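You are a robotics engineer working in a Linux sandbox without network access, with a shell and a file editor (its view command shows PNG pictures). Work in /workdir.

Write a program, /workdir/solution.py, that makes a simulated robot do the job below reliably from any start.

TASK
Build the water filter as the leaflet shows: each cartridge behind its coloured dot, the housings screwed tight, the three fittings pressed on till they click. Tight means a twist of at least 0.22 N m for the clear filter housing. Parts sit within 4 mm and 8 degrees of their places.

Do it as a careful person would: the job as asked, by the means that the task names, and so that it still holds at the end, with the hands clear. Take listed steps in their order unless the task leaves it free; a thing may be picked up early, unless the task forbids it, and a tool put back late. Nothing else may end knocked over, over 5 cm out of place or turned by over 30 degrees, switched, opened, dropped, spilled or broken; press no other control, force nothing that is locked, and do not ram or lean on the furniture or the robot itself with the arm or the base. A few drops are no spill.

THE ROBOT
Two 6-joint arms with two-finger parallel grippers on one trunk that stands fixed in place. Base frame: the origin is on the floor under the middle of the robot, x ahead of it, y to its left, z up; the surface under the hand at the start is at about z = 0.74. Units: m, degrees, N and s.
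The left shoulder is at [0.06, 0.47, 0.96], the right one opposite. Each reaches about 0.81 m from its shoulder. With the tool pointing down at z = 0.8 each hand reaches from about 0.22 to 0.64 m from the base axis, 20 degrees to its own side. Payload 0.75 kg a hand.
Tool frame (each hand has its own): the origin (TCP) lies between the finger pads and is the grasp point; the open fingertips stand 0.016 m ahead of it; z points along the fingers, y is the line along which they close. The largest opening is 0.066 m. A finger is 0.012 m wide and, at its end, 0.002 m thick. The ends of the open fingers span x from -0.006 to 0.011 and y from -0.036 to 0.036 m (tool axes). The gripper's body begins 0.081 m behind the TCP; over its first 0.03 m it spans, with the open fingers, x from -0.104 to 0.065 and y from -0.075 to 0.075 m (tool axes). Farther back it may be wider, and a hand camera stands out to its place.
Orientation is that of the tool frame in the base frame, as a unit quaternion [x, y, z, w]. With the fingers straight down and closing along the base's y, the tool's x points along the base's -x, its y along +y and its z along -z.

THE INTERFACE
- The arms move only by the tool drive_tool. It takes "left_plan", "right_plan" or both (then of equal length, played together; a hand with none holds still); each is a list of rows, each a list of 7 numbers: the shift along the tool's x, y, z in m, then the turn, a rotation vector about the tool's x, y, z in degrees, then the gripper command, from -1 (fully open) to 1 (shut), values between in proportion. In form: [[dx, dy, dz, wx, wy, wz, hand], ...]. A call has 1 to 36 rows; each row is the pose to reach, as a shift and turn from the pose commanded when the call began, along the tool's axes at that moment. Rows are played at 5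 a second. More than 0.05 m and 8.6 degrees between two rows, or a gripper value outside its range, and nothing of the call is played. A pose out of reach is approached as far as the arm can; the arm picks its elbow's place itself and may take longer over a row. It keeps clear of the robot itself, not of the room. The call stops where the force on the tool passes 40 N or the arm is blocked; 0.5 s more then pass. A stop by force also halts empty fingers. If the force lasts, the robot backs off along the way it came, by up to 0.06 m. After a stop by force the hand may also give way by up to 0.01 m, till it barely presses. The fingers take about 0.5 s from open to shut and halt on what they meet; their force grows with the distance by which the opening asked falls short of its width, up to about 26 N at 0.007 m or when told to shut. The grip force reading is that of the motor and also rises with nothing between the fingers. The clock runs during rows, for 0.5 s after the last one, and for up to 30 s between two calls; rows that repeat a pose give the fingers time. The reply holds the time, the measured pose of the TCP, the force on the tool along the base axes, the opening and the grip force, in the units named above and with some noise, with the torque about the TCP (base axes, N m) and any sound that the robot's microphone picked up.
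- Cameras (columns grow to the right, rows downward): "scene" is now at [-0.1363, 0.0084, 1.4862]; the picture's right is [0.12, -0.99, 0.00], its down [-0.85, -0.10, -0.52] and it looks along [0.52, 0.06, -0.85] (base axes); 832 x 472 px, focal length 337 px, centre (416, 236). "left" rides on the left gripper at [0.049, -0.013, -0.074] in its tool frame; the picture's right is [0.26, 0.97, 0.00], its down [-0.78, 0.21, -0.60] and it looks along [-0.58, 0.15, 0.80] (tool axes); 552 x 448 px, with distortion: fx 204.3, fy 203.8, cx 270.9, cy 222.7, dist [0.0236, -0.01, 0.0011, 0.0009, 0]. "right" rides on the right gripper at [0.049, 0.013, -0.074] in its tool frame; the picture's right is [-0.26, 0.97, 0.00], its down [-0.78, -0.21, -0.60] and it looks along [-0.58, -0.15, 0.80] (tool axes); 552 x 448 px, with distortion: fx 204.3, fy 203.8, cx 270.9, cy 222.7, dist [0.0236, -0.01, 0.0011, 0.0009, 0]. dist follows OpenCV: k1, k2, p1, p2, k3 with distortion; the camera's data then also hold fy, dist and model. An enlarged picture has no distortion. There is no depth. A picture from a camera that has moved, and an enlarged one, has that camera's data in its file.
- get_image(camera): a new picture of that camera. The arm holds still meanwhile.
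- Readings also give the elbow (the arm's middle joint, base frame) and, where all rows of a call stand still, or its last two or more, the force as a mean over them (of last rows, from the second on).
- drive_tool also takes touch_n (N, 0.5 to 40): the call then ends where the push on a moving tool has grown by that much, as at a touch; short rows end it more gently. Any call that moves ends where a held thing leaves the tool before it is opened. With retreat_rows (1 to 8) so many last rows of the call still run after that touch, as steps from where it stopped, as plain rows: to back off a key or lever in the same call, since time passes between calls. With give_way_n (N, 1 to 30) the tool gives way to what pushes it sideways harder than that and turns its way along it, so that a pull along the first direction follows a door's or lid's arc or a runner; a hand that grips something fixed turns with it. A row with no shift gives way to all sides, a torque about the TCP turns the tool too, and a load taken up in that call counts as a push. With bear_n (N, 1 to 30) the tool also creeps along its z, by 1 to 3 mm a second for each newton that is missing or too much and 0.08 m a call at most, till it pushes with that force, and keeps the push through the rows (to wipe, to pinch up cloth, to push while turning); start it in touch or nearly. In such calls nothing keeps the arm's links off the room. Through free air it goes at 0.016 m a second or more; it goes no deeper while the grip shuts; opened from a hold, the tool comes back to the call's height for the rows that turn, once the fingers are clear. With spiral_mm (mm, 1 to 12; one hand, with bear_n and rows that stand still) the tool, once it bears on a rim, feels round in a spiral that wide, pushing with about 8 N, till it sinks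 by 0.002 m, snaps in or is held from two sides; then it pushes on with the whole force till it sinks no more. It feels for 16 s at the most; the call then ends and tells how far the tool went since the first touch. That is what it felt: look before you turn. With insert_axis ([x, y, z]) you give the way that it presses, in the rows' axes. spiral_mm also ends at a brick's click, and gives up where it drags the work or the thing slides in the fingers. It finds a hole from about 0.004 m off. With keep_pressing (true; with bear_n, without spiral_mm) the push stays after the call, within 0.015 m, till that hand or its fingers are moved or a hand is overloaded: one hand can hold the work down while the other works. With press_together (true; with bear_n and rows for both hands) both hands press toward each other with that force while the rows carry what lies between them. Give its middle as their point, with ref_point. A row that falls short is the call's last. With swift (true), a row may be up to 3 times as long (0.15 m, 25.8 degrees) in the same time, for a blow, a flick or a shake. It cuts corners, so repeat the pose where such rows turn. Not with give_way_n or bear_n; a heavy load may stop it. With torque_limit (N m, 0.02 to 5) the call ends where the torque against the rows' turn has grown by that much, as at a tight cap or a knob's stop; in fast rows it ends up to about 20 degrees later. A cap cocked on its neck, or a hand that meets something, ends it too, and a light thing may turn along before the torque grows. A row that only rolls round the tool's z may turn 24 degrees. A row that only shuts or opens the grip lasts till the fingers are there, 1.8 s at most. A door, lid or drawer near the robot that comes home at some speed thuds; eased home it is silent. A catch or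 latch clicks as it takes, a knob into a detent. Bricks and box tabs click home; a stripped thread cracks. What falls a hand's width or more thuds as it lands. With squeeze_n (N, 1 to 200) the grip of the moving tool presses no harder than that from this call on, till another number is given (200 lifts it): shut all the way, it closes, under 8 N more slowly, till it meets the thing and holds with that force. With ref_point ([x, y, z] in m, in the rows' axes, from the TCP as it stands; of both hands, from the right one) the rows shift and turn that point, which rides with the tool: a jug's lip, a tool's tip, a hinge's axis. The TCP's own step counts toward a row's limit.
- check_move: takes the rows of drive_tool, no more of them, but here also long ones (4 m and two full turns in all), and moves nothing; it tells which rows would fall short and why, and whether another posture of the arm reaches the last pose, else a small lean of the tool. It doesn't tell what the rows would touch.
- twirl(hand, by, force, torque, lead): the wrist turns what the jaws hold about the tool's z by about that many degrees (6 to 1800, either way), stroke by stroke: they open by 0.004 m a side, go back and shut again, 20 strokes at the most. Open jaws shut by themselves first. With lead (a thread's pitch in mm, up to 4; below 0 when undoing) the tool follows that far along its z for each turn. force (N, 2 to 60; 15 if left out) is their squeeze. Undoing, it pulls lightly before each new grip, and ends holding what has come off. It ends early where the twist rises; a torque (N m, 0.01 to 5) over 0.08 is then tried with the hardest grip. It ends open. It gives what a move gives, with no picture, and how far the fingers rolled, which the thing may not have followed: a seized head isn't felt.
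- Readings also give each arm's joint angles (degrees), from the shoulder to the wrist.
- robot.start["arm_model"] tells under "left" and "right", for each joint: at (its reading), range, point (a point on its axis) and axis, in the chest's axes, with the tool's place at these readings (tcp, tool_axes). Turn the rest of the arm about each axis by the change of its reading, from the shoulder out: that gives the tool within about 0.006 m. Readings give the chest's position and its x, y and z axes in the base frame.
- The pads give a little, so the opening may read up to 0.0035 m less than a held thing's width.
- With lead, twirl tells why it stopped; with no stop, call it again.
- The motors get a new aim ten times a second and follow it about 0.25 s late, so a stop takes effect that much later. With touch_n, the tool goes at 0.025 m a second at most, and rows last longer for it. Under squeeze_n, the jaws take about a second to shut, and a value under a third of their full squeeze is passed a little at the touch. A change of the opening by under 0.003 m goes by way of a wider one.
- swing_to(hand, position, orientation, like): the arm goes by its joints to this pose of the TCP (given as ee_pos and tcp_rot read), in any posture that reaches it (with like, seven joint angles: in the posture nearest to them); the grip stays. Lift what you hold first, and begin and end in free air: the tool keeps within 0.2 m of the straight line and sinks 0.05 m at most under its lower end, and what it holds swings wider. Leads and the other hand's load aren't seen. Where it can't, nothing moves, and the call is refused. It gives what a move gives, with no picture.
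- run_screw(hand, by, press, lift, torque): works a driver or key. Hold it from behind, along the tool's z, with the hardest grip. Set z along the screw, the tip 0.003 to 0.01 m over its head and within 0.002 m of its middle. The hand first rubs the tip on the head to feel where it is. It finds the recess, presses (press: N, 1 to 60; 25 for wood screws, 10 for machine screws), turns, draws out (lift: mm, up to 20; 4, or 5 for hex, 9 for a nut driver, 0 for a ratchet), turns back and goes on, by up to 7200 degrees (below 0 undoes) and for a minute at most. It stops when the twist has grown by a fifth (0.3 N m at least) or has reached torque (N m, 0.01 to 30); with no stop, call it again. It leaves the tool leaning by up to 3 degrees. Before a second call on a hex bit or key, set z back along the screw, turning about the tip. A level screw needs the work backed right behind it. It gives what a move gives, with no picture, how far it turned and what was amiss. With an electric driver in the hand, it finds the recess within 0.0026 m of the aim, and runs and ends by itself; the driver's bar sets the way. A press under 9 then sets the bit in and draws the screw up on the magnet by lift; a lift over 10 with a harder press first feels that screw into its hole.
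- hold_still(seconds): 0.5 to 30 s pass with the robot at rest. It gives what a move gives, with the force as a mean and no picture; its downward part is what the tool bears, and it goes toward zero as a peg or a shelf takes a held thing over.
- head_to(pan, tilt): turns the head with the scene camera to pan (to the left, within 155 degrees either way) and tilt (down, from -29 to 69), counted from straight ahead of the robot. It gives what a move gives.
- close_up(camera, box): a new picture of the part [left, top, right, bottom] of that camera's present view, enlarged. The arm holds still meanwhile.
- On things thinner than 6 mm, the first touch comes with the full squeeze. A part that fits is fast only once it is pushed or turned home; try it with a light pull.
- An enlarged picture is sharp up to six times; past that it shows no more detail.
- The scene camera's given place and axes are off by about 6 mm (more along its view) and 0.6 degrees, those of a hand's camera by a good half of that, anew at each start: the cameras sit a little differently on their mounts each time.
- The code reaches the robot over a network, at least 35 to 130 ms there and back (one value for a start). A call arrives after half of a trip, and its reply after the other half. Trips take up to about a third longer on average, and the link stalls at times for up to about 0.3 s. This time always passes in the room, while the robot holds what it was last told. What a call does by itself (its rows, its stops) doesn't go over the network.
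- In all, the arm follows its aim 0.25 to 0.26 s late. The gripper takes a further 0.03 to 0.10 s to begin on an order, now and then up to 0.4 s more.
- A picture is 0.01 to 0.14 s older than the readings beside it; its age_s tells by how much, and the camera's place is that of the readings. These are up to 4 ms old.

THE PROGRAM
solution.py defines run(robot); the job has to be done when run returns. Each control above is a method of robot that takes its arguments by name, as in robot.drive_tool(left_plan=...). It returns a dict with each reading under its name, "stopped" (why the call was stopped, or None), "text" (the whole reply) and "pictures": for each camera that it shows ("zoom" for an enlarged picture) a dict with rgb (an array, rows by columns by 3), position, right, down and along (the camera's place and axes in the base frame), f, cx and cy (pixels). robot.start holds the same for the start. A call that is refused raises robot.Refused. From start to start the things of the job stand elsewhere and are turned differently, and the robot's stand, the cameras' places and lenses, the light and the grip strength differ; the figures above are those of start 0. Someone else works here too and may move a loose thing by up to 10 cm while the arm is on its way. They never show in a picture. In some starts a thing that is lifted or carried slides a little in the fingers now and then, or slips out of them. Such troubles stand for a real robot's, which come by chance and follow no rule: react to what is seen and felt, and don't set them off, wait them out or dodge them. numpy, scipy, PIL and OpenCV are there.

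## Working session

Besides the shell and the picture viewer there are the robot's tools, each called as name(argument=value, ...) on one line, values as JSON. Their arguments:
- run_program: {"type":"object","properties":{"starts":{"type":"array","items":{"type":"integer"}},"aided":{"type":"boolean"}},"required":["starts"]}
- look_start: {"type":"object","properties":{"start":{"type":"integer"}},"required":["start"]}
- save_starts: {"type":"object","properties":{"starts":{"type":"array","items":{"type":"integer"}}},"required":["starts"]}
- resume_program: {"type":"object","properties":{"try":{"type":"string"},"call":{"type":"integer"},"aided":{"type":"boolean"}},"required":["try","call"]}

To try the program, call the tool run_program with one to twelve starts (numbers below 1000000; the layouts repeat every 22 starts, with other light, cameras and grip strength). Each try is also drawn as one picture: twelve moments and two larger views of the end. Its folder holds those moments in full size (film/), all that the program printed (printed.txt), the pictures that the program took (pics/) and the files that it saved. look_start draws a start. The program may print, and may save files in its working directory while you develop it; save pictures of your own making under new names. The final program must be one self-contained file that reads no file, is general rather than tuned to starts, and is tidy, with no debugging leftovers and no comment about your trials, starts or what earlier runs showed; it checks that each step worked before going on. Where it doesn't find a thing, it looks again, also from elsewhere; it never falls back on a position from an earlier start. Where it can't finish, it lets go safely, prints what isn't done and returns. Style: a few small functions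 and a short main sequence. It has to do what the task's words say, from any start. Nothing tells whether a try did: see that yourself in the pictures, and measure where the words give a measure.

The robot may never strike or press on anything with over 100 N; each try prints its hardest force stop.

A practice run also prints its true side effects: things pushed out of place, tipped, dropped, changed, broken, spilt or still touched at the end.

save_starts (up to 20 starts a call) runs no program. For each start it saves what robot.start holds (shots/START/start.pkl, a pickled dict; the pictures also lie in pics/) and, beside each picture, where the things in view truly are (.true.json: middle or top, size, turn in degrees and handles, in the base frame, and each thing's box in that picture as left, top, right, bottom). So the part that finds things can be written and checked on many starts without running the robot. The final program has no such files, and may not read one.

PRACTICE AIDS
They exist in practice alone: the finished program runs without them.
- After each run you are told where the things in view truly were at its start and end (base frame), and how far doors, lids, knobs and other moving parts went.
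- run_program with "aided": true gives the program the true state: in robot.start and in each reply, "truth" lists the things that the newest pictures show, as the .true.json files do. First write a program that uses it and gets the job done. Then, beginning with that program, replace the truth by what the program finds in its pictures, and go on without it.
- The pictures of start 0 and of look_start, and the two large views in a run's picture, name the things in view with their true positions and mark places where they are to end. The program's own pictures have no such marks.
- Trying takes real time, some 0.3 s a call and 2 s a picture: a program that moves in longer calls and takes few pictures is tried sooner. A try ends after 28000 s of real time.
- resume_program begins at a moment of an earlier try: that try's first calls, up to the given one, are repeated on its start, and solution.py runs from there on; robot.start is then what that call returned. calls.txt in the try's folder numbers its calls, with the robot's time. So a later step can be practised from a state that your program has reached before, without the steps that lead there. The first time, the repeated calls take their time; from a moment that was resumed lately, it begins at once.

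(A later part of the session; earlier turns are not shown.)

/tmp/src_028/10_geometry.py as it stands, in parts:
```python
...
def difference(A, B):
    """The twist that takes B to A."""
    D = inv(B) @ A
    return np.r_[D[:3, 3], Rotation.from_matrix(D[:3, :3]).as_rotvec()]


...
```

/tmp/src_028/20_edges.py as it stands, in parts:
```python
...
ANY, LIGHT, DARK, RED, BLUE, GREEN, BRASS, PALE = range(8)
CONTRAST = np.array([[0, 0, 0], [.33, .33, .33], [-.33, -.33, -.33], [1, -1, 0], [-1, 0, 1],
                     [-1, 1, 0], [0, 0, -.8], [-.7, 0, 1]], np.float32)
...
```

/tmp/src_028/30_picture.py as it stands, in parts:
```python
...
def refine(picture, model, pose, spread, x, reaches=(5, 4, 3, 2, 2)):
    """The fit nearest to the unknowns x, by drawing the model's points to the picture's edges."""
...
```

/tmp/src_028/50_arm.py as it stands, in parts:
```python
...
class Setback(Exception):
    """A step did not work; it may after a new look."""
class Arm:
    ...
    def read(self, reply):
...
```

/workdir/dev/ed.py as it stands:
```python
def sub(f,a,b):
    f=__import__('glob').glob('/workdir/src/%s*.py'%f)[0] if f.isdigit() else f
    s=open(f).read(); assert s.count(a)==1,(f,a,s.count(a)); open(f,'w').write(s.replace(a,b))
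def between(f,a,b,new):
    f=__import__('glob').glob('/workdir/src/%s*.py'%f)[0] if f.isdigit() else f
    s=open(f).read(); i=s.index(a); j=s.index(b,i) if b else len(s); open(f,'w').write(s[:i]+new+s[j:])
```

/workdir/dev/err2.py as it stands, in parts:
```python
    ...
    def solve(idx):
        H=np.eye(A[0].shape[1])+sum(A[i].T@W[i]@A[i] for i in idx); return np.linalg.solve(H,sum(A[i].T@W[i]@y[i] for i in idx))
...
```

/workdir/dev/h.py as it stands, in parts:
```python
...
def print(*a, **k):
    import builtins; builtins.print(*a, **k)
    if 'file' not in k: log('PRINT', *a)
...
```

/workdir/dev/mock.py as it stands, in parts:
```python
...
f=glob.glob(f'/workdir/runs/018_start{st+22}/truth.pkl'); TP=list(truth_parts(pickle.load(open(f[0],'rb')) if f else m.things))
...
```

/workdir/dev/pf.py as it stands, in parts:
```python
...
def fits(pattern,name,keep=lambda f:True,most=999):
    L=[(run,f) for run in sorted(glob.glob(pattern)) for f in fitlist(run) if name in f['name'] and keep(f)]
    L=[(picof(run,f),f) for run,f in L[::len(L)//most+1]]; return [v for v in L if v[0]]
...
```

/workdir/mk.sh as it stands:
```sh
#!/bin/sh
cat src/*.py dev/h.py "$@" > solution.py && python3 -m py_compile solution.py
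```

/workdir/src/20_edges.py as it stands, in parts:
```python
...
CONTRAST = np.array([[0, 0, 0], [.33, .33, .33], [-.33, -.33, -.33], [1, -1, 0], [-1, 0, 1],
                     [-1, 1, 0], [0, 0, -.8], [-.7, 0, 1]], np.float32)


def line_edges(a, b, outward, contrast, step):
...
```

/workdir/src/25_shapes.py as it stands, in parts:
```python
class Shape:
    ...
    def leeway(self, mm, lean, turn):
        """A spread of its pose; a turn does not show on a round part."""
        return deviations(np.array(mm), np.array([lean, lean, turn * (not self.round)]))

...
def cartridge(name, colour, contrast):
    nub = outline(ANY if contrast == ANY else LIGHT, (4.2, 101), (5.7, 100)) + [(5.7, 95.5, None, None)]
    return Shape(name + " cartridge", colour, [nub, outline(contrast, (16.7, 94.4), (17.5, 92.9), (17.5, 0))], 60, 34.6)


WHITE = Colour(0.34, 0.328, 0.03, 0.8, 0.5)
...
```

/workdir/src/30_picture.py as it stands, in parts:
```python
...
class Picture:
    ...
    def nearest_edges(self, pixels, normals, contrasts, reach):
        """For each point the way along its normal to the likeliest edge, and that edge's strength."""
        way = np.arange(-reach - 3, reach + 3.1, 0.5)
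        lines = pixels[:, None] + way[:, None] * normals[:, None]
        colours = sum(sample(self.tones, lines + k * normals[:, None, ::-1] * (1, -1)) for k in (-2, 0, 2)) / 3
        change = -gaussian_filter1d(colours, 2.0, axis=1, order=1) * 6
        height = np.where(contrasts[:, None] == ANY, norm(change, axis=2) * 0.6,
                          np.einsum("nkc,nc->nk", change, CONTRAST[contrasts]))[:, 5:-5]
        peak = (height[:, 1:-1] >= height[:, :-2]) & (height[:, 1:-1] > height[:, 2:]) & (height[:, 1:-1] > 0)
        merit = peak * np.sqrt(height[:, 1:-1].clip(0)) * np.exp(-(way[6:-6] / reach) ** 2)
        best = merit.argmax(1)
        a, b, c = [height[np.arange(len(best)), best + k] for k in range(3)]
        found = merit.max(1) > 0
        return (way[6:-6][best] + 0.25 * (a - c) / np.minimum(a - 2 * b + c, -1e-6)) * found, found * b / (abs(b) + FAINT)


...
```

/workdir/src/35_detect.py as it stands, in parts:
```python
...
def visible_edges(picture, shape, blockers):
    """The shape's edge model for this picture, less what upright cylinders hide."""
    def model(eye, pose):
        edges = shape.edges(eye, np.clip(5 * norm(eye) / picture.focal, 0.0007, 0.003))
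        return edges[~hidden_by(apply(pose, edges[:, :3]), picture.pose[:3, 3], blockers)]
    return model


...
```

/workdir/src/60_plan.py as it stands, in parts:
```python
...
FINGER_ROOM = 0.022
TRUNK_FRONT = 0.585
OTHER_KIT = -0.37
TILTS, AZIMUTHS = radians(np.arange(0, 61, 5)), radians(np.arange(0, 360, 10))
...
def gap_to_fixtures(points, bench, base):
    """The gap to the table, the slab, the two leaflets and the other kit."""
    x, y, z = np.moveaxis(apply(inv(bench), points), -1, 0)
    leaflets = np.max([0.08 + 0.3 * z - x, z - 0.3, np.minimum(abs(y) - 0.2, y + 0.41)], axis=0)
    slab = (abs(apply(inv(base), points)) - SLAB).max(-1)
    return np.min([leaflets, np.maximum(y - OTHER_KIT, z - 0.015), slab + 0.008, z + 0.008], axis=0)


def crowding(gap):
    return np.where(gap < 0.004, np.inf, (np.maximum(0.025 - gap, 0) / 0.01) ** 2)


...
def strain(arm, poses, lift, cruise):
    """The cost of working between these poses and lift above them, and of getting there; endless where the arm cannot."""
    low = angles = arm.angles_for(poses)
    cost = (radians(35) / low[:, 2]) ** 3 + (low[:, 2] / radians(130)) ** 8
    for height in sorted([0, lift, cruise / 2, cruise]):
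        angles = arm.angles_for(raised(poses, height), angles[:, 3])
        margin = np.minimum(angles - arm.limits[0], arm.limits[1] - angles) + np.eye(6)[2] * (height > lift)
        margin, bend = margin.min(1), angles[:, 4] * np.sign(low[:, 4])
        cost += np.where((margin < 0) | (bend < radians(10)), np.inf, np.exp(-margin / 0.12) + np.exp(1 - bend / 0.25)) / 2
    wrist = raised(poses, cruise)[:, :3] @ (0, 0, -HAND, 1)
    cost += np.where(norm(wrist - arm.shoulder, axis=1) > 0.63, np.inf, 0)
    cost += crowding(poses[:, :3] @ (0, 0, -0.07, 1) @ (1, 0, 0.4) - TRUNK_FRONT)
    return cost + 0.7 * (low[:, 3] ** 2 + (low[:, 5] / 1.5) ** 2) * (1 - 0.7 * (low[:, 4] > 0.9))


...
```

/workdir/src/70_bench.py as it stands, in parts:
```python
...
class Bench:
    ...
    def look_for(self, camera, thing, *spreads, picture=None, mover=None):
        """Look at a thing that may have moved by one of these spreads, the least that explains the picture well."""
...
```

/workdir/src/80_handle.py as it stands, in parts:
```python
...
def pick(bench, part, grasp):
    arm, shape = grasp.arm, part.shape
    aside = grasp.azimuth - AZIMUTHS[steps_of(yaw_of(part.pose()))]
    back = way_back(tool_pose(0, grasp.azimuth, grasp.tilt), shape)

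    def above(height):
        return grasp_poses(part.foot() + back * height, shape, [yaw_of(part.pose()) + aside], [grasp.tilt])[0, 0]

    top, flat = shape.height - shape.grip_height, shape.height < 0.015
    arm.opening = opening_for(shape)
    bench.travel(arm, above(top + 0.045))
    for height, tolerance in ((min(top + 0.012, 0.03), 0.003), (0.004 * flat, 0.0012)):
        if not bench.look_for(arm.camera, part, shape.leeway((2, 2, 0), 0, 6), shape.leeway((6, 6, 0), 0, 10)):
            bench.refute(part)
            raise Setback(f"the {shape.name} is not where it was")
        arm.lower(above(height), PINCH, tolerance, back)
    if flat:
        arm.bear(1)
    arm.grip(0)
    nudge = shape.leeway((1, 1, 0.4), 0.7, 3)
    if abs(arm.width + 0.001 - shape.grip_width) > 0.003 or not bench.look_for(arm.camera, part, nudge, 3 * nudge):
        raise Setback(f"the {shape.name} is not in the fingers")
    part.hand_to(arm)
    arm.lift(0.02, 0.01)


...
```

```bash
cd /workdir; python3 - <<'E'
exec(open('dev/ed.py').read())
sub('60','TRUNK_FRONT = 0.585\n','TRUNK_FRONT, TRUNK_TOP = 0.186, 0.836\n')
sub('60','''    cost += crowding(poses[:, :3] @ (0, 0, -0.07, 1) @ (1, 0, 0.4) - TRUNK_FRONT)
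''','')
sub('60','''"""The gap to the table, the slab, the two leaflets and the other kit."""''','''"""The gap to the two leaflets, the other kit, the robot's own trunk, the slab and the table."""''')
sub('60','''    return np.min([leaflets, np.maximum(y - OTHER_KIT, z - 0.015), slab + 0.008, z + 0.008], axis=0)''',
'''    trunk = np.maximum(points[..., 0] - TRUNK_FRONT, points[..., 2] - TRUNK_TOP)
    return np.min([leaflets, np.maximum(y - OTHER_KIT, z - 0.015), trunk, slab + 0.008, z + 0.008], axis=0)''')
sub('30','''        height = np.where(contrasts[:, None] == ANY, norm(change, axis=2) * 0.6,
                          np.einsum("nkc,nc->nk", change, CONTRAST[contrasts]))[:, 5:-5]''',
'''        height = (np.einsum("nkc,nc->nk", change, CONTRAST[contrasts]) + norm(change, axis=2) * ANY_STEP[contrasts, None])[:, 5:-5]''')
sub('20','''[-1, 1, 0], [0, 0, -.8], [-.7, 0, 1]], np.float32)
''','''[-1, 1, 0], [0, 0, -.8], [-.7, 0, 1]], np.float32)
ANY_STEP = np.array([0.6, 0, 0, 0, 0, 0.3, 0, 0])
''')
E
cat > dev/t18.py <<'E'
exec(open('dev/pf.py').read())
name='green cartridge'
L=fits('runs/02[79]_start*',name,lambda f:f['camera']!='scene' and f['name']==name,most=170)
for v,w in ((1,0),(1,.3),(1,.6),(.6,.4),(1,1)):
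    CONTRAST[GREEN]=(-v,v,0); ANY_STEP[GREEN]=w
    sh=cartridge('x',WHITE,GREEN)
    F=[refine(pic,visible_edges(pic,sh,[]),f['prior'],f['spread'],np.linalg.solve(f['spread'],difference(f['pose'],f['prior']))) for pic,f in L]
    print(len(L),v,w,np.percentile([a.quality for a in F],[0,2,5,20,50]).round(2),'chi',np.percentile([norm(a.unknowns) for a in F],[50,90,100]).round(2))
E
python3 dev/t18.py; cat dev/mocks.sh; grep -hE "fit[0-9]+ (left|right) (white cartridge|elbow|spout|housing) BAD" -A1 runs/027_start*/log.txt | cut -c1-120 | grep -v "^--" | grep -v housing | head -40
```

```text
158 1 0 [0.16 0.18 0.23 0.31 0.43] chi [0.82 1.51 2.89]
158 1 0.3 [0.18 0.27 0.29 0.39 0.5 ] chi [0.84 1.68 2.99]
158 1 0.6 [0.2  0.28 0.31 0.42 0.52] chi [0.87 1.71 3.  ]
158 0.6 0.4 [0.18 0.25 0.28 0.39 0.48] chi [0.85 1.67 2.99]
158 1 1 [0.23 0.29 0.33 0.44 0.54] chi [0.85 1.71 2.99]
#!/bin/bash
# dev/mocks.sh starts... : planner summary on the mock
printf '%s\n' "$@" | xargs -P2 -I{} sh -c 'OMP_NUM_THREADS=1 python3 dev/mock.py {} fast > /tmp/mock{}.out 2>&1'
for s in "$@"; do echo "$s: $(grep -E 'PLAN|PRINT|Error' /tmp/mock$s/log.txt | sed -E 's/^#[0-9]+ //; s/PLAN (....)[a-z ]* direct (.)[a-z]* \[ *([0-9]+)\. +([0-9]+)\..* of ([0-9]+).*/\1:\2\3,\4=\5/; s/PLAN (....)[a-z ]* RELAY.*\] (l|r)(eft|ight) .* of ([0-9]+).*/\1>\2\4/' | tr '\n' ' ')"; done
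#633   stroke 105 sum 209 False 
#640   stroke 105 sum 314 False 
#654 PRINT DEV SKIP the hand does not get where it should
#249   fit71 left white cartridge BAD q0.11 n138 chi0.6 [ 0.3  0.4 -0.3 -0.5  0.1 -0. ]
#249   fit72 left white cartridge BAD q0.18 n144 chi3.1 [ 3.3 10.8  2.   7.  -5.1  0. ]
#249   fit73 left white cartridge BAD q0.15 n141 chi2.9 [  4.7   7.1 -21.5  -8.8 -15.   -0. ]
#249 PRINT setback: the white cartridge has slipped
#805   stroke 55 sum 1123 False 
#811   stroke 55 sum 1178 False 
#817   stroke 55 sum 1233 False 
#823   stroke 55 sum 1288 False 
#829   stroke 55 sum 1343 False 
#835   stroke 55 sum 1398 False 
#841   stroke 55 sum 1453 False 
#847   stroke 55 sum 1508 False 
#853   stroke 55 sum 1564 False 
#859   stroke 55 sum 1619 False 
#865   stroke 55 sum 1673 False 
#871   stroke 55 sum 1728 False 
#877   stroke 55 sum 1783 False 
#883   stroke 55 sum 1839 False 
#889   stroke 55 sum 1893 False 
#895   stroke 55 sum 1949 False 
#901   stroke 55 sum 2004 False 
#907   stroke 55 sum 2059 False 
#915   stroke 55 sum 2114 False 
#921   stroke 55 sum 2169 False 
#927   stroke 55 sum 2224 False 
#933   stroke 55 sum 2279 False 
#939   stroke 55 sum 2334 False 
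#946   stroke 55 sum 2390 False 
#952   stroke 55 sum 2445 False 
#958   stroke 55 sum 2500 False 
#964   stroke 55 sum 2555 False 
#970   stroke 55 sum 2610 False 
#976   stroke 55 sum 2665 False 
#982   stroke 55 sum 2720 False 
#988   stroke 55 sum 2775 False 
#994   stroke 55 sum 2830 False 
#1000   stroke 55 sum 2885 False 
```

```bash
cd /workdir; python3 - <<'E'
exec(open('dev/ed.py').read())
sub('20','[0.6, 0, 0, 0, 0, 0.3, 0, 0]','[0.6, 0, 0, 0, 0, 0.6, 0, 0]')
sub('80','''    nudge = shape.leeway((1, 1, 0.4), 0.7, 3)
    if abs(arm.width + 0.001 - shape.grip_width) > 0.003 or not bench.look_for(arm.camera, part, nudge, 3 * nudge):
        raise Setback(f"the {shape.name} is not in the fingers")
''','''    if abs(arm.width + 0.001 - shape.grip_width) > 0.003:
        raise Setback(f"the {shape.name} is not in the fingers")
    nudge = shape.leeway((1, 1, 0.4), 0.7, 3)
    bench.look_for(arm.camera, part, nudge, 3 * nudge)
''')
E
./mk.sh dev/none.py; time timeout 560 dev/mocks.sh 0 3 7 9 17 18 2>&1 | cut -c1-600
```

```text
0: ring:l15,300=4 ring:l0,320=4 ring:l40,60=8 blac:l15,70=2 whit:l20,40=2 gree:l50,270=6 end :l20,20=5 end :l5,330=3 end :l30,260=7 hous:l25,300=2 hous:l60,320=12 hous:r35,320=3 PLAN elbow RELAY  [512.5 336.1 740. ] yaw 84 left [  0. 320. 120.] [375.8 157.5 740. ] pick cost 0.2 of 12.8 elbo:l55,260=8 knob:r35,140=5 spou:l40,310=6 PRINT The water filter is built. 
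3: ring:r20,120=5 ring:r30,70=7 ring:r30,60=8 blac:r45,50=5 whit:l55,0=8 PLAN green cartridge RELAY  [412.6 -29.1 740. ] yaw 21 left [ 30. 330. 340.] [639. 132. 740.] pick cost 1.0 of 9.0 gree:r15,50=1 end :r25,50=5 end :r40,60=11 PRINT setback: no end piece is to be seen PRINT setback: no end piece is to be seen PRINT setback: no end piece is to be seen PRINT setback: no end piece is to be seen PRINT setback: no end piece is to be seen PRINT setback: no end piece is to be seen PRINT setback: no end piece is to be seen PRINT setback: no end piece is to be seen PRINT setback: no end piece is to
7: ring:l20,190=5 ring:l0,0=4 ring:l40,350=9 blac:l20,40=2 whit:l5,320=1 gree:l50,240=10 end :l20,210=5 end :l25,300=6 end :r10,170=6 hous:r25,350=3 PLAN housing RELAY  [288.5 -38.8 740. ] yaw 98 right [ 0. 40. 20.] [ 450. -297.  740.] pick cost 0.2 of 6.2 hous:l15,290=1 hous:r10,40=1 PLAN elbow RELAY  [287.7  11.2 740. ] yaw 89 right [ 0. 30. 60.] [ 374.3 -295.7  740. ] pick cost 0.4 of 14.5 elbo:l55,270=9 knob:r35,150=4 spou:r40,320=7 PRINT The water filter is built. 
9: ring:r30,120=6 ring:l30,40=7 PLAN ring RELAY  [357.9  73.7 740. ] yaw 97 left [  5. 310.   0.] [361. 233. 740.] pick cost 1.9 of 14.2 ring:r25,60=6 blac:l45,50=5 whit:l30,20=3 PLAN green cartridge RELAY  [358.8  23.7 740. ] yaw 135 left [  5. 340. 320.] [589. 247. 740.] pick cost 0.7 of 7.3 gree:r20,60=2 end :r30,120=6 end :l30,40=6 end :r25,50=5 hous:r35,80=5 PLAN housing RELAY  [359.3  -6.3 740. ] yaw 119 right [ 0. 30. 30.] [ 465. -236.  740.] pick cost 0.2 of 8.8 hous:l35,0=3 hous:r25,30=2 PLAN elbow RELAY  [359.3  -6.3 740. ] yaw -176 right [  0.  80. 280.] [ 407.8 -297.3  740. ] pick 
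17: ring:r35,350=7 ring:r45,20=13 ring:r50,60=13 blac:r50,40=7 whit:l50,20=6 PLAN green cartridge RELAY  [407.  11. 740.] yaw -77 left [ 20. 330. 340.] [603. 157. 740.] pick cost 0.7 of 9.0 gree:r20,50=2 end :r35,320=6 end :r50,320=8 PRINT setback: no end piece is to be seen PRINT setback: no end piece is to be seen PRINT setback: no end piece is to be seen PRINT setback: no end piece is to be seen PRINT setback: no end piece is to be seen PRINT setback: no end piece is to be seen PRINT setback: no end piece is to be seen PRINT setback: no end piece is to be seen PRINT setback: no end piece is
18: ring:l30,230=6 ring:l15,60=5 ring:l45,80=10 blac:l30,60=3 whit:l20,30=2 PLAN green cartridge RELAY  [349.6 121.3 740. ] yaw 22 left [  0.  10. 300.] [573. 267. 740.] pick cost 0.6 of 8.4 gree:r25,60=3 end :l35,240=6 end :l40,320=8 end :r40,30=9 hous:l35,300=5 PLAN housing RELAY  [406.6 -49.7 740. ] yaw 123 right [ 5. 10. 40.] [ 572. -295.  740.] pick cost 0.3 of 7.8 hous:l25,300=2 hous:r30,340=5 elbo:r55,120=11 knob:r35,310=5 spou:r60,50=7 PRINT The water filter is built. 
real	1m12.063s
user	1m59.187s
sys	0m4.009s
```

```bash
cd /workdir; rm -rf /tmp/src_031; cp -r src /tmp/src_031; ./mk.sh dev/none.py; cat dev/none.py
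```

```text
(no output)
```

run_program(starts=[88,89,92,95,99,100,104,106,20,21,91,105])

```text
start 88: the program ran to its end; ended at 1689 s after 921 calls; force stops 0; side effects: none; picture: runs/031_start88/film.png
truly, at the start (base frame, m): water filter base middle [0.507, 0.076, 0.767], turned -89.0 degrees; orange sealing ring middle [0.347, 0.318, 0.743], turned 85.0 degrees; white cartridge middle [0.546, 0.245, 0.79], turned 0.0 degrees; blue end piece middle [0.315, 0.142, 0.746], turned 149.0 degrees; orange sealing ring middle [0.302, 0.236, 0.743], turned 93.0 degrees; black cartridge middle [0.42, 0.304, 0.79], turned 93.0 degrees; blue end piece middle [0.285, -0.016, 0.746], turned 125.0 degrees; orange sealing ring middle [0.311, 0.068, 0.743], turned 18.0 degrees; green cartridge middle [0.539, 0.34, 0.79], turned 69.0 degrees; blue end piece middle [0.388, 0.069, 0.746], turned 65.0 degrees; clear filter housing middle [0.529, -0.134, 0.802], turned -172.0 degrees; clear filter housing middle [0.504, -0.244, 0.802], turned 126.0 degrees; clear filter housing middle [0.369, -0.066, 0.802], turned 66.0 degrees; grey inlet elbow middle [0.382, 0.153, 0.755], turned 144.0 degrees; red flow knob middle [0.386, -0.185, 0.75], turned -17.0 degrees; swan neck spout middle [0.3, -0.173, 0.81], turned -85.0 degrees
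truly, at the end (base frame, m): water filter base middle [0.505, 0.078, 0.767], turned -89.0 degrees; orange sealing ring middle [0.528, -0.005, 0.771], turned -34.0 degrees; white cartridge middle [0.526, 0.161, 0.834], turned -71.0 degrees; blue end piece middle [0.526, 0.161, 0.884], turned 150.0 degrees; orange sealing ring middle [0.525, 0.161, 0.771], turned -20.0 degrees; black cartridge middle [0.527, 0.078, 0.834], turned -17.0 degrees; blue end piece middle [0.528, -0.005, 0.884], turned 173.0 degrees; orange sealing ring middle [0.526, 0.078, 0.771], turned 40.0 degrees; green cartridge middle [0.528, -0.005, 0.834], turned 10.0 degrees; blue end piece middle [0.527, 0.078, 0.884], turned 76.0 degrees; clear filter housing middle [0.526, 0.161, 0.836], turned -127.0 degrees; clear filter housing middle [0.528, -0.005, 0.836], turned -161.0 degrees; clear filter housing middle [0.527, 0.078, 0.836], turned 58.0 degrees; grey inlet elbow middle [0.462, 0.185, 0.783], turned -90.0 degrees; red flow knob middle [0.464, 0.037, 0.778], turned -126.0 degrees; swan neck spout middle [0.463, -0.045, 0.838], turned -93.0 degrees
setback: the part has slipped out of the fingers
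setback: stopped (left hand): the arm was blocked; the commanded pose is now the measured one
The water filter is built.

start 89: the program ran to its end; ended at 1741 s after 989 calls; force stops 0; side effects: none; picture: runs/031_start89/film.png
truly, at the start (base frame, m): water filter base middle [0.495, -0.04, 0.767], turned -90.0 degrees; orange sealing ring middle [0.3, 0.228, 0.743], turned -122.0 degrees; white cartridge middle [0.512, 0.126, 0.79], turned 95.0 degrees; blue end piece middle [0.382, 0.079, 0.746], turned 171.0 degrees; orange sealing ring middle [0.305, 0.093, 0.743], turned -53.0 degrees; black cartridge middle [0.417, 0.241, 0.79], turned 88.0 degrees; blue end piece middle [0.405, 0.162, 0.746], turned 133.0 degrees; orange sealing ring middle [0.291, 0.001, 0.743], turned 80.0 degrees; green cartridge middle [0.493, 0.208, 0.79], turned 87.0 degrees; blue end piece middle [0.361, -0.162, 0.746], turned 53.0 degrees; clear filter housing middle [0.523, -0.258, 0.802], turned 82.0 degrees; clear filter housing middle [0.324, -0.273, 0.802], turned 65.0 degrees; clear filter housing middle [0.426, -0.252, 0.802], turned 127.0 degrees; grey inlet elbow middle [0.37, 0.017, 0.755], turned 147.0 degrees; red flow knob middle [0.334, -0.1, 0.75], turned 0.0 degrees; swan neck spout middle [0.648, -0.321, 0.81], turned 129.0 degrees
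truly, at the end (base frame, m): water filter base middle [0.492, -0.04, 0.767], turned -91.0 degrees; orange sealing ring middle [0.514, -0.123, 0.771], turned 168.0 degrees; white cartridge middle [0.515, 0.043, 0.834], turned 3.0 degrees; blue end piece middle [0.513, -0.123, 0.884], turned 151.0 degrees; orange sealing ring middle [0.516, 0.043, 0.771], turned -74.0 degrees; black cartridge middle [0.514, -0.04, 0.834], turned -3.0 degrees; blue end piece middle [0.515, 0.043, 0.884], turned -138.0 degrees; orange sealing ring middle [0.515, -0.04, 0.771], turned 39.0 degrees; green cartridge middle [0.513, -0.123, 0.834], turned 39.0 degrees; blue end piece middle [0.514, -0.04, 0.884], turned 142.0 degrees; clear filter housing middle [0.514, -0.041, 0.836], turned 4.0 degrees; clear filter housing middle [0.514, -0.124, 0.836], turned -61.0 degrees; clear filter housing middle [0.515, 0.042, 0.836], turned 118.0 degrees; grey inlet elbow middle [0.451, 0.067, 0.783], turned -91.0 degrees; red flow knob middle [0.45, -0.08, 0.778], turned 20.0 degrees; swan neck spout middle [0.45, -0.162, 0.838], turned -89.0 degrees
The water filter is built.

start 92: the program ran to its end; ended at 1551 s after 900 calls; force stops 0; side effects: none; picture: runs/031_start92/film.png
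truly, at the start (base frame, m): water filter base middle [0.507, 0.042, 0.767], turned -89.0 degrees; orange sealing ring middle [0.339, 0.329, 0.743], turned 107.0 degrees; white cartridge middle [0.486, 0.277, 0.79], turned 114.0 degrees; blue end piece middle [0.389, 0.241, 0.746], turned -164.0 degrees; orange sealing ring middle [0.298, 0.226, 0.743], turned 108.0 degrees; black cartridge middle [0.433, 0.347, 0.79], turned 86.0 degrees; blue end piece middle [0.281, -0.039, 0.746], turned -143.0 degrees; orange sealing ring middle [0.325, 0.107, 0.743], turned 70.0 degrees; green cartridge middle [0.518, 0.339, 0.79], turned -122.0 degrees; blue end piece middle [0.355, -0.229, 0.746], turned -141.0 degrees; clear filter housing middle [0.532, -0.132, 0.802], turned 82.0 degrees; clear filter housing middle [0.507, -0.24, 0.802], turned 121.0 degrees; clear filter housing middle [0.367, -0.121, 0.802], turned 72.0 degrees; grey inlet elbow middle [0.351, 0.028, 0.755], turned -131.0 degrees; red flow knob middle [0.397, 0.141, 0.75], turned 81.0 degrees; swan neck spout middle [0.293, -0.145, 0.81], turned -92.0 degrees
truly, at the end (base frame, m): water filter base middle [0.505, 0.044, 0.767], turned -88.0 degrees; orange sealing ring middle [0.53, -0.038, 0.771], turned -35.0 degrees; white cartridge middle [0.524, 0.128, 0.834], turned 25.0 degrees; blue end piece middle [0.524, 0.128, 0.884], turned -175.0 degrees; orange sealing ring middle [0.525, 0.127, 0.771], turned 98.0 degrees; black cartridge middle [0.527, 0.045, 0.834], turned 56.0 degrees; blue end piece middle [0.527, 0.045, 0.884], turned -52.0 degrees; orange sealing ring middle [0.527, 0.044, 0.771], turned 176.0 degrees; green cartridge middle [0.53, -0.039, 0.834], turned 177.0 degrees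; blue end piece middle [0.53, -0.038, 0.884], turned 117.0 degrees; clear filter housing middle [0.53, -0.038, 0.836], turned 77.0 degrees; clear filter housing middle [0.524, 0.127, 0.836], turned 151.0 degrees; clear filter housing middle [0.527, 0.045, 0.836], turned 164.0 degrees; grey inlet elbow middle [0.46, 0.15, 0.783], turned -90.0 degrees; red flow knob middle [0.464, 0.002, 0.778], turned 51.0 degrees; swan neck spout middle [0.465, -0.08, 0.838], turned -94.0 degrees
The water filter is built.

start 95: the program ran to its end; ended at 1544 s after 865 calls; force stops 0; side effects: none; picture: runs/031_start95/film.png
truly, at the start (base frame, m): water filter base middle [0.448, -0.006, 0.767], turned -89.0 degrees; orange sealing ring middle [0.359, 0.241, 0.743], turned -2.0 degrees; white cartridge middle [0.443, 0.187, 0.79], turned -123.0 degrees; blue end piece middle [0.234, -0.005, 0.746], turned -7.0 degrees; orange sealing ring middle [0.267, 0.266, 0.743], turned 5.0 degrees; black cartridge middle [0.374, 0.171, 0.79], turned 74.0 degrees; blue end piece middle [0.251, 0.047, 0.746], turned 82.0 degrees; orange sealing ring middle [0.247, 0.126, 0.743], turned 80.0 degrees; green cartridge middle [0.434, 0.28, 0.79], turned 124.0 degrees; blue end piece middle [0.342, -0.019, 0.746], turned 84.0 degrees; clear filter housing middle [0.476, -0.197, 0.802], turned 89.0 degrees; clear filter housing middle [0.45, -0.297, 0.802], turned 78.0 degrees; clear filter housing middle [0.308, -0.089, 0.802], turned 106.0 degrees; grey inlet elbow middle [0.381, -0.292, 0.755], turned -151.0 degrees; red flow knob middle [0.313, -0.283, 0.75], turned -115.0 degrees; swan neck spout middle [0.26, -0.223, 0.81], turned -95.0 degrees
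truly, at the end (base frame, m): water filter base middle [0.446, -0.006, 0.767], turned -90.0 degrees; orange sealing ring middle [0.469, -0.089, 0.771], turned -63.0 degrees; white cartridge middle [0.468, 0.077, 0.834], turned -133.0 degrees; blue end piece middle [0.469, -0.089, 0.884], turned -134.0 degrees; orange sealing ring middle [0.467, 0.077, 0.771], turned -126.0 degrees; black cartridge middle [0.469, -0.006, 0.834], turned -17.0 degrees; blue end piece middle [0.469, -0.006, 0.884], turned -178.0 degrees; orange sealing ring middle [0.469, -0.006, 0.771], turned -151.0 degrees; green cartridge middle [0.469, -0.089, 0.834], turned 43.0 degrees; blue end piece middle [0.468, 0.077, 0.884], turned 104.0 degrees; clear filter housing middle [0.468, -0.089, 0.836], turned 90.0 degrees; clear filter housing middle [0.467, 0.077, 0.836], turned 118.0 degrees; clear filter housing middle [0.468, -0.006, 0.836], turned 150.0 degrees; grey inlet elbow middle [0.403, 0.101, 0.783], turned -90.0 degrees; red flow knob middle [0.404, -0.047, 0.778], turned 81.0 degrees; swan neck spout middle [0.405, -0.129, 0.838], turned -90.0 degrees
The water filter is built.

start 99: the program ran to its end; ended at 1701 s after 949 calls; force stops 0; side effects: none; picture: runs/031_start99/film.png
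truly, at the start (base frame, m): water filter base middle [0.489, -0.089, 0.767], turned -89.0 degrees; orange sealing ring middle [0.323, 0.177, 0.743], turned -71.0 degrees; white cartridge middle [0.514, 0.089, 0.79], turned 94.0 degrees; blue end piece middle [0.418, 0.1, 0.746], turned 67.0 degrees; orange sealing ring middle [0.26, 0.018, 0.743], turned 95.0 degrees; black cartridge middle [0.398, 0.16, 0.79], turned -177.0 degrees; blue end piece middle [0.332, 0.087, 0.746], turned 179.0 degrees; orange sealing ring middle [0.358, 0.016, 0.743], turned 127.0 degrees; green cartridge middle [0.467, 0.18, 0.79], turned 57.0 degrees; blue end piece middle [0.281, -0.233, 0.746], turned -21.0 degrees; clear filter housing middle [0.52, -0.28, 0.802], turned 89.0 degrees; clear filter housing middle [0.345, -0.361, 0.802], turned 60.0 degrees; clear filter housing middle [0.351, -0.235, 0.802], turned 67.0 degrees; grey inlet elbow middle [0.278, -0.061, 0.755], turned 55.0 degrees; red flow knob middle [0.307, -0.157, 0.75], turned 157.0 degrees; swan neck spout middle [0.44, -0.364, 0.81], turned 104.0 degrees
truly, at the end (base frame, m): water filter base middle [0.485, -0.088, 0.767], turned -87.0 degrees; orange sealing ring middle [0.512, -0.169, 0.771], turned -179.0 degrees; white cartridge middle [0.502, -0.004, 0.834], turned 28.0 degrees; blue end piece middle [0.502, -0.004, 0.884], turned 141.0 degrees; orange sealing ring middle [0.503, -0.003, 0.771], turned 7.0 degrees; black cartridge middle [0.508, -0.087, 0.834], turned 94.0 degrees; blue end piece middle [0.508, -0.088, 0.884], turned 160.0 degrees; orange sealing ring middle [0.508, -0.087, 0.771], turned 122.0 degrees; green cartridge middle [0.511, -0.17, 0.834], turned 28.0 degrees; blue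 end piece middle [0.511, -0.17, 0.884], turned -30.0 degrees; clear filter housing middle [0.507, -0.087, 0.836], turned 54.0 degrees; clear filter housing middle [0.512, -0.17, 0.836], turned 93.0 degrees; clear filter housing middle [0.503, -0.004, 0.836], turned -72.0 degrees; grey inlet elbow middle [0.438, 0.017, 0.783], turned -93.0 degrees; red flow knob middle [0.445, -0.13, 0.778], turned -14.0 degrees; swan neck spout middle [0.45, -0.213, 0.838], turned -87.0 degrees
setback: the ring is not where it was
The water filter is built.

start 100: the program ran to its end; ended at 1533 s after 886 calls; force stops 0; side effects: none; picture: runs/031_start100/film.png
truly, at the start (base frame, m): water filter base middle [0.495, 0.01, 0.767], turned -90.0 degrees; orange sealing ring middle [0.297, 0.273, 0.743], turned 4.0 degrees; white cartridge middle [0.524, 0.175, 0.79], turned 98.0 degrees; blue end piece middle [0.311, 0.084, 0.746], turned 106.0 degrees; orange sealing ring middle [0.346, 0.186, 0.743], turned 79.0 degrees; black cartridge middle [0.393, 0.274, 0.79], turned 104.0 degrees; blue end piece middle [0.431, 0.172, 0.746], turned 101.0 degrees; orange sealing ring middle [0.266, -0.145, 0.743], turned 131.0 degrees; green cartridge middle [0.595, 0.265, 0.79], turned 118.0 degrees; blue end piece middle [0.378, -0.061, 0.746], turned 144.0 degrees; clear filter housing middle [0.525, -0.171, 0.802], turned 20.0 degrees; clear filter housing middle [0.563, -0.285, 0.802], turned 56.0 degrees; clear filter housing middle [0.379, -0.146, 0.802], turned 91.0 degrees; grey inlet elbow middle [0.318, -0.049, 0.755], turned 4.0 degrees; red flow knob middle [0.425, -0.217, 0.75], turned 151.0 degrees; swan neck spout middle [0.3, -0.263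, 0.81], turned -141.0 degrees
truly, at the end (base frame, m): water filter base middle [0.488, 0.022, 0.767], turned -86.0 degrees; orange sealing ring middle [0.505, 0.106, 0.771], turned -2.0 degrees; white cartridge middle [0.505, 0.106, 0.834], turned 100.0 degrees; blue end piece middle [0.505, 0.106, 0.884], turned 39.0 degrees; orange sealing ring middle [0.511, 0.024, 0.771], turned -33.0 degrees; black cartridge middle [0.511, 0.023, 0.834], turned -14.0 degrees; blue end piece middle [0.511, 0.023, 0.884], turned 172.0 degrees; orange sealing ring middle [0.517, -0.059, 0.771], turned -143.0 degrees; green cartridge middle [0.517, -0.059, 0.834], turned -179.0 degrees; blue end piece middle [0.517, -0.059, 0.884], turned -143.0 degrees; clear filter housing middle [0.516, -0.06, 0.836], turned 19.0 degrees; clear filter housing middle [0.504, 0.106, 0.836], turned 107.0 degrees; clear filter housing middle [0.51, 0.023, 0.836], turned -172.0 degrees; grey inlet elbow middle [0.439, 0.126, 0.783], turned -88.0 degrees; red flow knob middle [0.449, -0.021, 0.778], turned -159.0 degrees; swan neck spout middle [0.454, -0.104, 0.838], turned -90.0 degrees
The water filter is built.

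start 104: the program ran to its end; ended at 2743 s after 1401 calls; force stops 0; side effects: none; picture: runs/031_start104/film.png
truly, at the start (base frame, m): water filter base middle [0.52, 0.011, 0.767], turned -89.0 degrees; orange sealing ring middle [0.419, 0.265, 0.743], turned -95.0 degrees; white cartridge middle [0.465, 0.188, 0.79], turned 119.0 degrees; blue end piece middle [0.529, 0.178, 0.746], turned -177.0 degrees; orange sealing ring middle [0.367, 0.163, 0.743], turned 98.0 degrees; black cartridge middle [0.501, 0.258, 0.79], turned 31.0 degrees; blue end piece middle [0.588, 0.198, 0.746], turned 96.0 degrees; orange sealing ring middle [0.38, 0.002, 0.743], turned -99.0 degrees; green cartridge middle [0.651, 0.267, 0.79], turned 87.0 degrees; blue end piece middle [0.364, 0.071, 0.746], turned 88.0 degrees; clear filter housing middle [0.573, -0.202, 0.802], turned 92.0 degrees; clear filter housing middle [0.522, -0.29, 0.802], turned 86.0 degrees; clear filter housing middle [0.441, -0.167, 0.802], turned 83.0 degrees; grey inlet elbow middle [0.405, -0.243, 0.755], turned -45.0 degrees; red flow knob middle [0.324, -0.247, 0.75], turned 104.0 degrees; swan neck spout middle [0.341, -0.126, 0.81], turned -37.0 degrees
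truly, at the end (base frame, m): water filter base middle [0.52, 0.013, 0.767], turned -89.0 degrees; orange sealing ring middle [0.544, -0.069, 0.771], turned -104.0 degrees; white cartridge middle [0.54, 0.096, 0.834], turned 107.0 degrees; blue end piece middle [0.539, 0.096, 0.884], turned -179.0 degrees; orange sealing ring middle [0.542, 0.014, 0.771], turned 1.0 degrees; black cartridge middle [0.541, 0.013, 0.834], turned 91.0 degrees; blue end piece middle [0.543, -0.069, 0.884], turned 57.0 degrees; orange sealing ring middle [0.541, 0.096, 0.771], turned -79.0 degrees; green cartridge middle [0.543, -0.069, 0.834], turned 149.0 degrees; blue end piece middle [0.542, 0.013, 0.884], turned 17.0 degrees; clear filter housing middle [0.544, -0.07, 0.836], turned 97.0 degrees; clear filter housing middle [0.542, 0.013, 0.836], turned 40.0 degrees; clear filter housing middle [0.54, 0.096, 0.836], turned 76.0 degrees; grey inlet elbow middle [0.476, 0.119, 0.783], turned -89.0 degrees; red flow knob middle [0.479, -0.028, 0.778], turned -49.0 degrees; swan neck spout middle [0.342, -0.201, 0.75], turned -30.0 degrees
setback: the knob is not in the fingers
setback: the knob is not in the fingers
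setback: no spout is to be seen

start 106: the program ran to its end; ended at 1851 s after 1036 calls; force stops 1, the hardest at 41 N; side effects: none; picture: runs/031_start106/film.png
truly, at the start (base frame, m): water filter base middle [0.538, 0.028, 0.767], turned -91.0 degrees; orange sealing ring middle [0.359, 0.285, 0.743], turned 175.0 degrees; white cartridge middle [0.547, 0.205, 0.79], turned 61.0 degrees; blue end piece middle [0.721, 0.279, 0.746], turned -161.0 degrees; orange sealing ring middle [0.455, 0.203, 0.743], turned 92.0 degrees; black cartridge middle [0.453, 0.279, 0.79], turned 55.0 degrees; blue end piece middle [0.391, 0.008, 0.746], turned 61.0 degrees; orange sealing ring middle [0.358, 0.095, 0.743], turned 79.0 degrees; green cartridge middle [0.573, 0.267, 0.79], turned 82.0 degrees; blue end piece middle [0.427, -0.158, 0.746], turned 30.0 degrees; clear filter housing middle [0.569, -0.173, 0.802], turned 77.0 degrees; clear filter housing middle [0.572, -0.295, 0.802], turned 83.0 degrees; clear filter housing middle [0.412, -0.065, 0.802], turned 117.0 degrees; grey inlet elbow middle [0.335, 0.004, 0.755], turned -26.0 degrees; red flow knob middle [0.398, -0.233, 0.75], turned -155.0 degrees; swan neck spout middle [0.479, -0.234, 0.81], turned -33.0 degrees
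truly, at the end (base frame, m): water filter base middle [0.522, 0.017, 0.767], turned -90.0 degrees; orange sealing ring middle [0.545, -0.066, 0.771], turned 36.0 degrees; white cartridge middle [0.544, 0.1, 0.834], turned -1.0 degrees; blue end piece middle [0.544, 0.099, 0.884], turned -111.0 degrees; orange sealing ring middle [0.544, 0.099, 0.771], turned -7.0 degrees; black cartridge middle [0.545, 0.017, 0.834], turned -46.0 degrees; blue end piece middle [0.545, 0.017, 0.884], turned 145.0 degrees; orange sealing ring middle [0.545, 0.017, 0.771], turned 0.0 degrees; green cartridge middle [0.545, -0.066, 0.834], turned -16.0 degrees; blue end piece middle [0.545, -0.066, 0.884], turned 53.0 degrees; clear filter housing middle [0.545, -0.066, 0.836], turned 133.0 degrees; clear filter housing middle [0.544, 0.1, 0.836], turned 134.0 degrees; clear filter housing middle [0.544, 0.017, 0.836], turned 119.0 degrees; grey inlet elbow middle [0.48, 0.124, 0.783], turned -92.0 degrees; red flow knob middle [0.48, -0.023, 0.778], turned 11.0 degrees; swan neck spout middle [0.487, -0.105, 0.838], turned -73.0 degrees
setback: the black cartridge does not sit right
setback: the knob does not go home
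The water filter is built.

start 20: the program ran to its end; ended at 1658 s after 966 calls; force stops 0; side effects: none; picture: runs/031_start20/film.png
truly, at the start (base frame, m): water filter base middle [0.531, -0.072, 0.767], turned -91.0 degrees; orange sealing ring middle [0.35, 0.192, 0.743], turned 162.0 degrees; white cartridge middle [0.569, 0.112, 0.79], turned 94.0 degrees; blue end piece middle [0.499, 0.164, 0.746], turned -154.0 degrees; orange sealing ring middle [0.378, 0.064, 0.743], turned 53.0 degrees; black cartridge middle [0.429, 0.18, 0.79], turned 90.0 degrees; blue end piece middle [0.454, 0.101, 0.746], turned -25.0 degrees; orange sealing ring middle [0.355, -0.136, 0.743], turned 141.0 degrees; green cartridge middle [0.569, 0.188, 0.79], turned 101.0 degrees; blue end piece middle [0.684, 0.185, 0.746], turned -145.0 degrees; clear filter housing middle [0.536, -0.263, 0.802], turned 79.0 degrees; clear filter housing middle [0.577, -0.361, 0.802], turned 92.0 degrees; clear filter housing middle [0.446, -0.264, 0.802], turned 83.0 degrees; grey inlet elbow middle [0.511, -0.343, 0.755], turned 129.0 degrees; red flow knob middle [0.431, -0.072, 0.75], turned -101.0 degrees; swan neck spout middle [0.34, -0.274, 0.81], turned 108.0 degrees
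truly, at the end (base frame, m): water filter base middle [0.526, -0.077, 0.767], turned -95.0 degrees; orange sealing ring middle [0.54, -0.162, 0.771], turned 45.0 degrees; white cartridge middle [0.555, 0.004, 0.834], turned 28.0 degrees; blue end piece middle [0.556, 0.003, 0.884], turned -88.0 degrees; orange sealing ring middle [0.556, 0.004, 0.771], turned 37.0 degrees; black cartridge middle [0.549, -0.079, 0.834], turned 155.0 degrees; blue end piece middle [0.549, -0.079, 0.884], turned -31.0 degrees; orange sealing ring middle [0.549, -0.079, 0.771], turned 26.0 degrees; green cartridge middle [0.541, -0.161, 0.834], turned 54.0 degrees; blue end piece middle [0.541, -0.162, 0.884], turned 79.0 degrees; clear filter housing middle [0.541, -0.161, 0.836], turned 77.0 degrees; clear filter housing middle [0.548, -0.079, 0.836], turned 44.0 degrees; clear filter housing middle [0.556, 0.004, 0.836], turned 142.0 degrees; grey inlet elbow middle [0.494, 0.034, 0.783], turned -97.0 degrees; red flow knob middle [0.481, -0.113, 0.778], turned -111.0 degrees; swan neck spout middle [0.474, -0.195, 0.838], turned -94.0 degrees
The water filter is built.

start 21: the program ran to its end; ended at 1767 s after 1018 calls; force stops 0; side effects: none; picture: runs/031_start21/film.png
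truly, at the start (base frame, m): water filter base middle [0.545, 0.01, 0.767], turned -90.0 degrees; orange sealing ring middle [0.372, 0.269, 0.743], turned 87.0 degrees; white cartridge middle [0.579, 0.22, 0.79], turned 61.0 degrees; blue end piece middle [0.513, 0.242, 0.746], turned -74.0 degrees; orange sealing ring middle [0.366, 0.182, 0.743], turned 86.0 degrees; black cartridge middle [0.44, 0.227, 0.79], turned 75.0 degrees; blue end piece middle [0.335, -0.071, 0.746], turned -178.0 degrees; orange sealing ring middle [0.334, 0.049, 0.743], turned 18.0 degrees; green cartridge middle [0.598, 0.29, 0.79], turned 76.0 degrees; blue end piece middle [0.435, 0.111, 0.746], turned -167.0 degrees; clear filter housing middle [0.573, -0.186, 0.802], turned 86.0 degrees; clear filter housing middle [0.494, -0.242, 0.802], turned 88.0 degrees; clear filter housing middle [0.437, -0.127, 0.802], turned 99.0 degrees; grey inlet elbow middle [0.357, -0.142, 0.755], turned -100.0 degrees; red flow knob middle [0.452, 0.018, 0.75], turned -123.0 degrees; swan neck spout middle [0.607, -0.292, 0.81], turned 24.0 degrees
truly, at the end (base frame, m): water filter base middle [0.544, 0.02, 0.767], turned -85.0 degrees; orange sealing ring middle [0.574, -0.06, 0.771], turned 64.0 degrees; white cartridge middle [0.559, 0.105, 0.834], turned -4.0 degrees; blue end piece middle [0.566, 0.022, 0.884], turned -9.0 degrees; orange sealing ring middle [0.559, 0.105, 0.771], turned -8.0 degrees; black cartridge middle [0.566, 0.022, 0.834], turned 159.0 degrees; blue end piece middle [0.559, 0.105, 0.884], turned -154.0 degrees; orange sealing ring middle [0.566, 0.023, 0.771], turned 103.0 degrees; green cartridge middle [0.573, -0.061, 0.834], turned 32.0 degrees; blue end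 piece middle [0.573, -0.061, 0.884], turned 171.0 degrees; clear filter housing middle [0.573, -0.061, 0.836], turned 120.0 degrees; clear filter housing middle [0.558, 0.105, 0.836], turned 132.0 degrees; clear filter housing middle [0.566, 0.022, 0.836], turned 176.0 degrees; grey inlet elbow middle [0.492, 0.123, 0.783], turned -86.0 degrees; red flow knob middle [0.505, -0.024, 0.778], turned -121.0 degrees; swan neck spout middle [0.513, -0.106, 0.838], turned -84.0 degrees
The water filter is built.

start 91: the program ran to its end; ended at 1773 s after 1013 calls; force stops 0; side effects: none; picture: runs/031_start91/film.png
truly, at the start (base frame, m): water filter base middle [0.579, -0.135, 0.767], turned -92.0 degrees; orange sealing ring middle [0.394, 0.125, 0.743], turned -18.0 degrees; white cartridge middle [0.609, 0.059, 0.79], turned 94.0 degrees; blue end piece middle [0.537, 0.034, 0.746], turned 101.0 degrees; orange sealing ring middle [0.446, 0.03, 0.743], turned 17.0 degrees; black cartridge middle [0.5, 0.107, 0.79], turned 95.0 degrees; blue end piece middle [0.564, 0.135, 0.746], turned 4.0 degrees; orange sealing ring middle [0.399, -0.08, 0.743], turned 100.0 degrees; green cartridge middle [0.639, 0.132, 0.79], turned 41.0 degrees; blue end piece middle [0.463, -0.037, 0.746], turned -83.0 degrees; clear filter housing middle [0.585, -0.311, 0.802], turned 87.0 degrees; clear filter housing middle [0.617, -0.435, 0.802], turned 110.0 degrees; clear filter housing middle [0.458, -0.246, 0.802], turned 115.0 degrees; grey inlet elbow middle [0.361, 0.057, 0.755], turned 157.0 degrees; red flow knob middle [0.395, -0.171, 0.75], turned -67.0 degrees; swan neck spout middle [0.43, -0.354, 0.81], turned 8.0 degrees
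truly, at the end (base frame, m): water filter base middle [0.596, -0.118, 0.767], turned -99.0 degrees; orange sealing ring middle [0.606, -0.203, 0.771], turned -136.0 degrees; white cartridge middle [0.63, -0.04, 0.834], turned 48.0 degrees; blue end piece middle [0.63, -0.04, 0.884], turned 113.0 degrees; orange sealing ring middle [0.63, -0.04, 0.771], turned -10.0 degrees; black cartridge middle [0.617, -0.121, 0.834], turned 119.0 degrees; blue end piece middle [0.605, -0.203, 0.884], turned -54.0 degrees; orange sealing ring middle [0.618, -0.121, 0.771], turned 2.0 degrees; green cartridge middle [0.605, -0.203, 0.834], turned 4.0 degrees; blue end piece middle [0.617, -0.121, 0.884], turned -110.0 degrees; clear filter housing middle [0.605, -0.203, 0.836], turned 86.0 degrees; clear filter housing middle [0.618, -0.121, 0.836], turned 84.0 degrees; clear filter housing middle [0.63, -0.039, 0.836], turned 153.0 degrees; grey inlet elbow middle [0.492, 0.077, 0.755], turned -105.0 degrees; red flow knob middle [0.395, -0.171, 0.75], turned -67.0 degrees; swan neck spout middle [0.43, -0.354, 0.81], turned 8.0 degrees
setback: the hand does not get where it should
setback: no way is found to carry the elbow
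setback: no way is found to carry the elbow
setback: no way is found to carry the elbow
setback: no way is found to carry the elbow
setback: no way is found to carry the elbow
setback: no way is found to carry the elbow
setback: no way is found to carry the elbow
setback: no way is found to carry the elbow
Not done: the elbow is not in place

start 105: the program ran to its end; ended at 2158 s after 1279 calls; force stops 0; side effects: none; picture: runs/031_start105/film.png
truly, at the start (base frame, m): water filter base middle [0.597, -0.089, 0.767], turned -90.0 degrees; orange sealing ring middle [0.4, 0.169, 0.743], turned 52.0 degrees; white cartridge middle [0.57, 0.087, 0.79], turned 81.0 degrees; blue end piece middle [0.441, -0.155, 0.746], turned 110.0 degrees; orange sealing ring middle [0.425, 0.068, 0.743], turned 89.0 degrees; black cartridge middle [0.514, 0.106, 0.79], turned -173.0 degrees; orange sealing ring middle [0.402, -0.025, 0.743], turned 179.0 degrees; green cartridge middle [0.603, 0.157, 0.79], turned -57.0 degrees; blue end piece middle [0.361, -0.153, 0.746], turned 89.0 degrees; clear filter housing middle [0.631, -0.278, 0.802], turned 98.0 degrees; clear filter housing middle [0.542, -0.366, 0.802], turned 114.0 degrees; clear filter housing middle [0.527, -0.27, 0.802], turned 85.0 degrees; grey inlet elbow middle [0.489, -0.015, 0.755], turned -112.0 degrees; red flow knob middle [0.414, -0.383, 0.75], turned 32.0 degrees; swan neck spout middle [0.421, -0.299, 0.81], turned 37.0 degrees; nylon wheel middle [0.407, -0.47, 0.745], turned 90.0 degrees
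truly, at the end (base frame, m): water filter base middle [0.582, -0.053, 0.767], turned -75.0 degrees; orange sealing ring middle [0.582, 0.033, 0.771], turned 148.0 degrees; white cartridge middle [0.582, 0.033, 0.834], turned 115.0 degrees; blue end piece middle [0.604, -0.048, 0.884], turned -176.0 degrees; orange sealing ring middle [0.625, -0.127, 0.771], turned 43.0 degrees; black cartridge middle [0.603, -0.047, 0.834], turned -180.0 degrees; blue end piece middle [0.625, -0.127, 0.884], turned 83.0 degrees; orange sealing ring middle [0.604, -0.047, 0.771], turned -105.0 degrees; green cartridge middle [0.625, -0.127, 0.834], turned -64.0 degrees; blue end piece middle [0.582, 0.033, 0.884], turned -177.0 degrees; clear filter housing middle [0.625, -0.127, 0.836], turned 114.0 degrees; clear filter housing middle [0.603, -0.047, 0.836], turned 30.0 degrees; clear filter housing middle [0.581, 0.033, 0.836], turned -168.0 degrees; grey inlet elbow middle [0.513, 0.04, 0.783], turned -77.0 degrees; red flow knob middle [0.552, -0.103, 0.778], turned -117.0 degrees; swan neck spout middle [0.574, -0.182, 0.838], turned -74.0 degrees
setback: no way is found to carry the ring
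setback: the knob does not sit right
The water filter is built.
```

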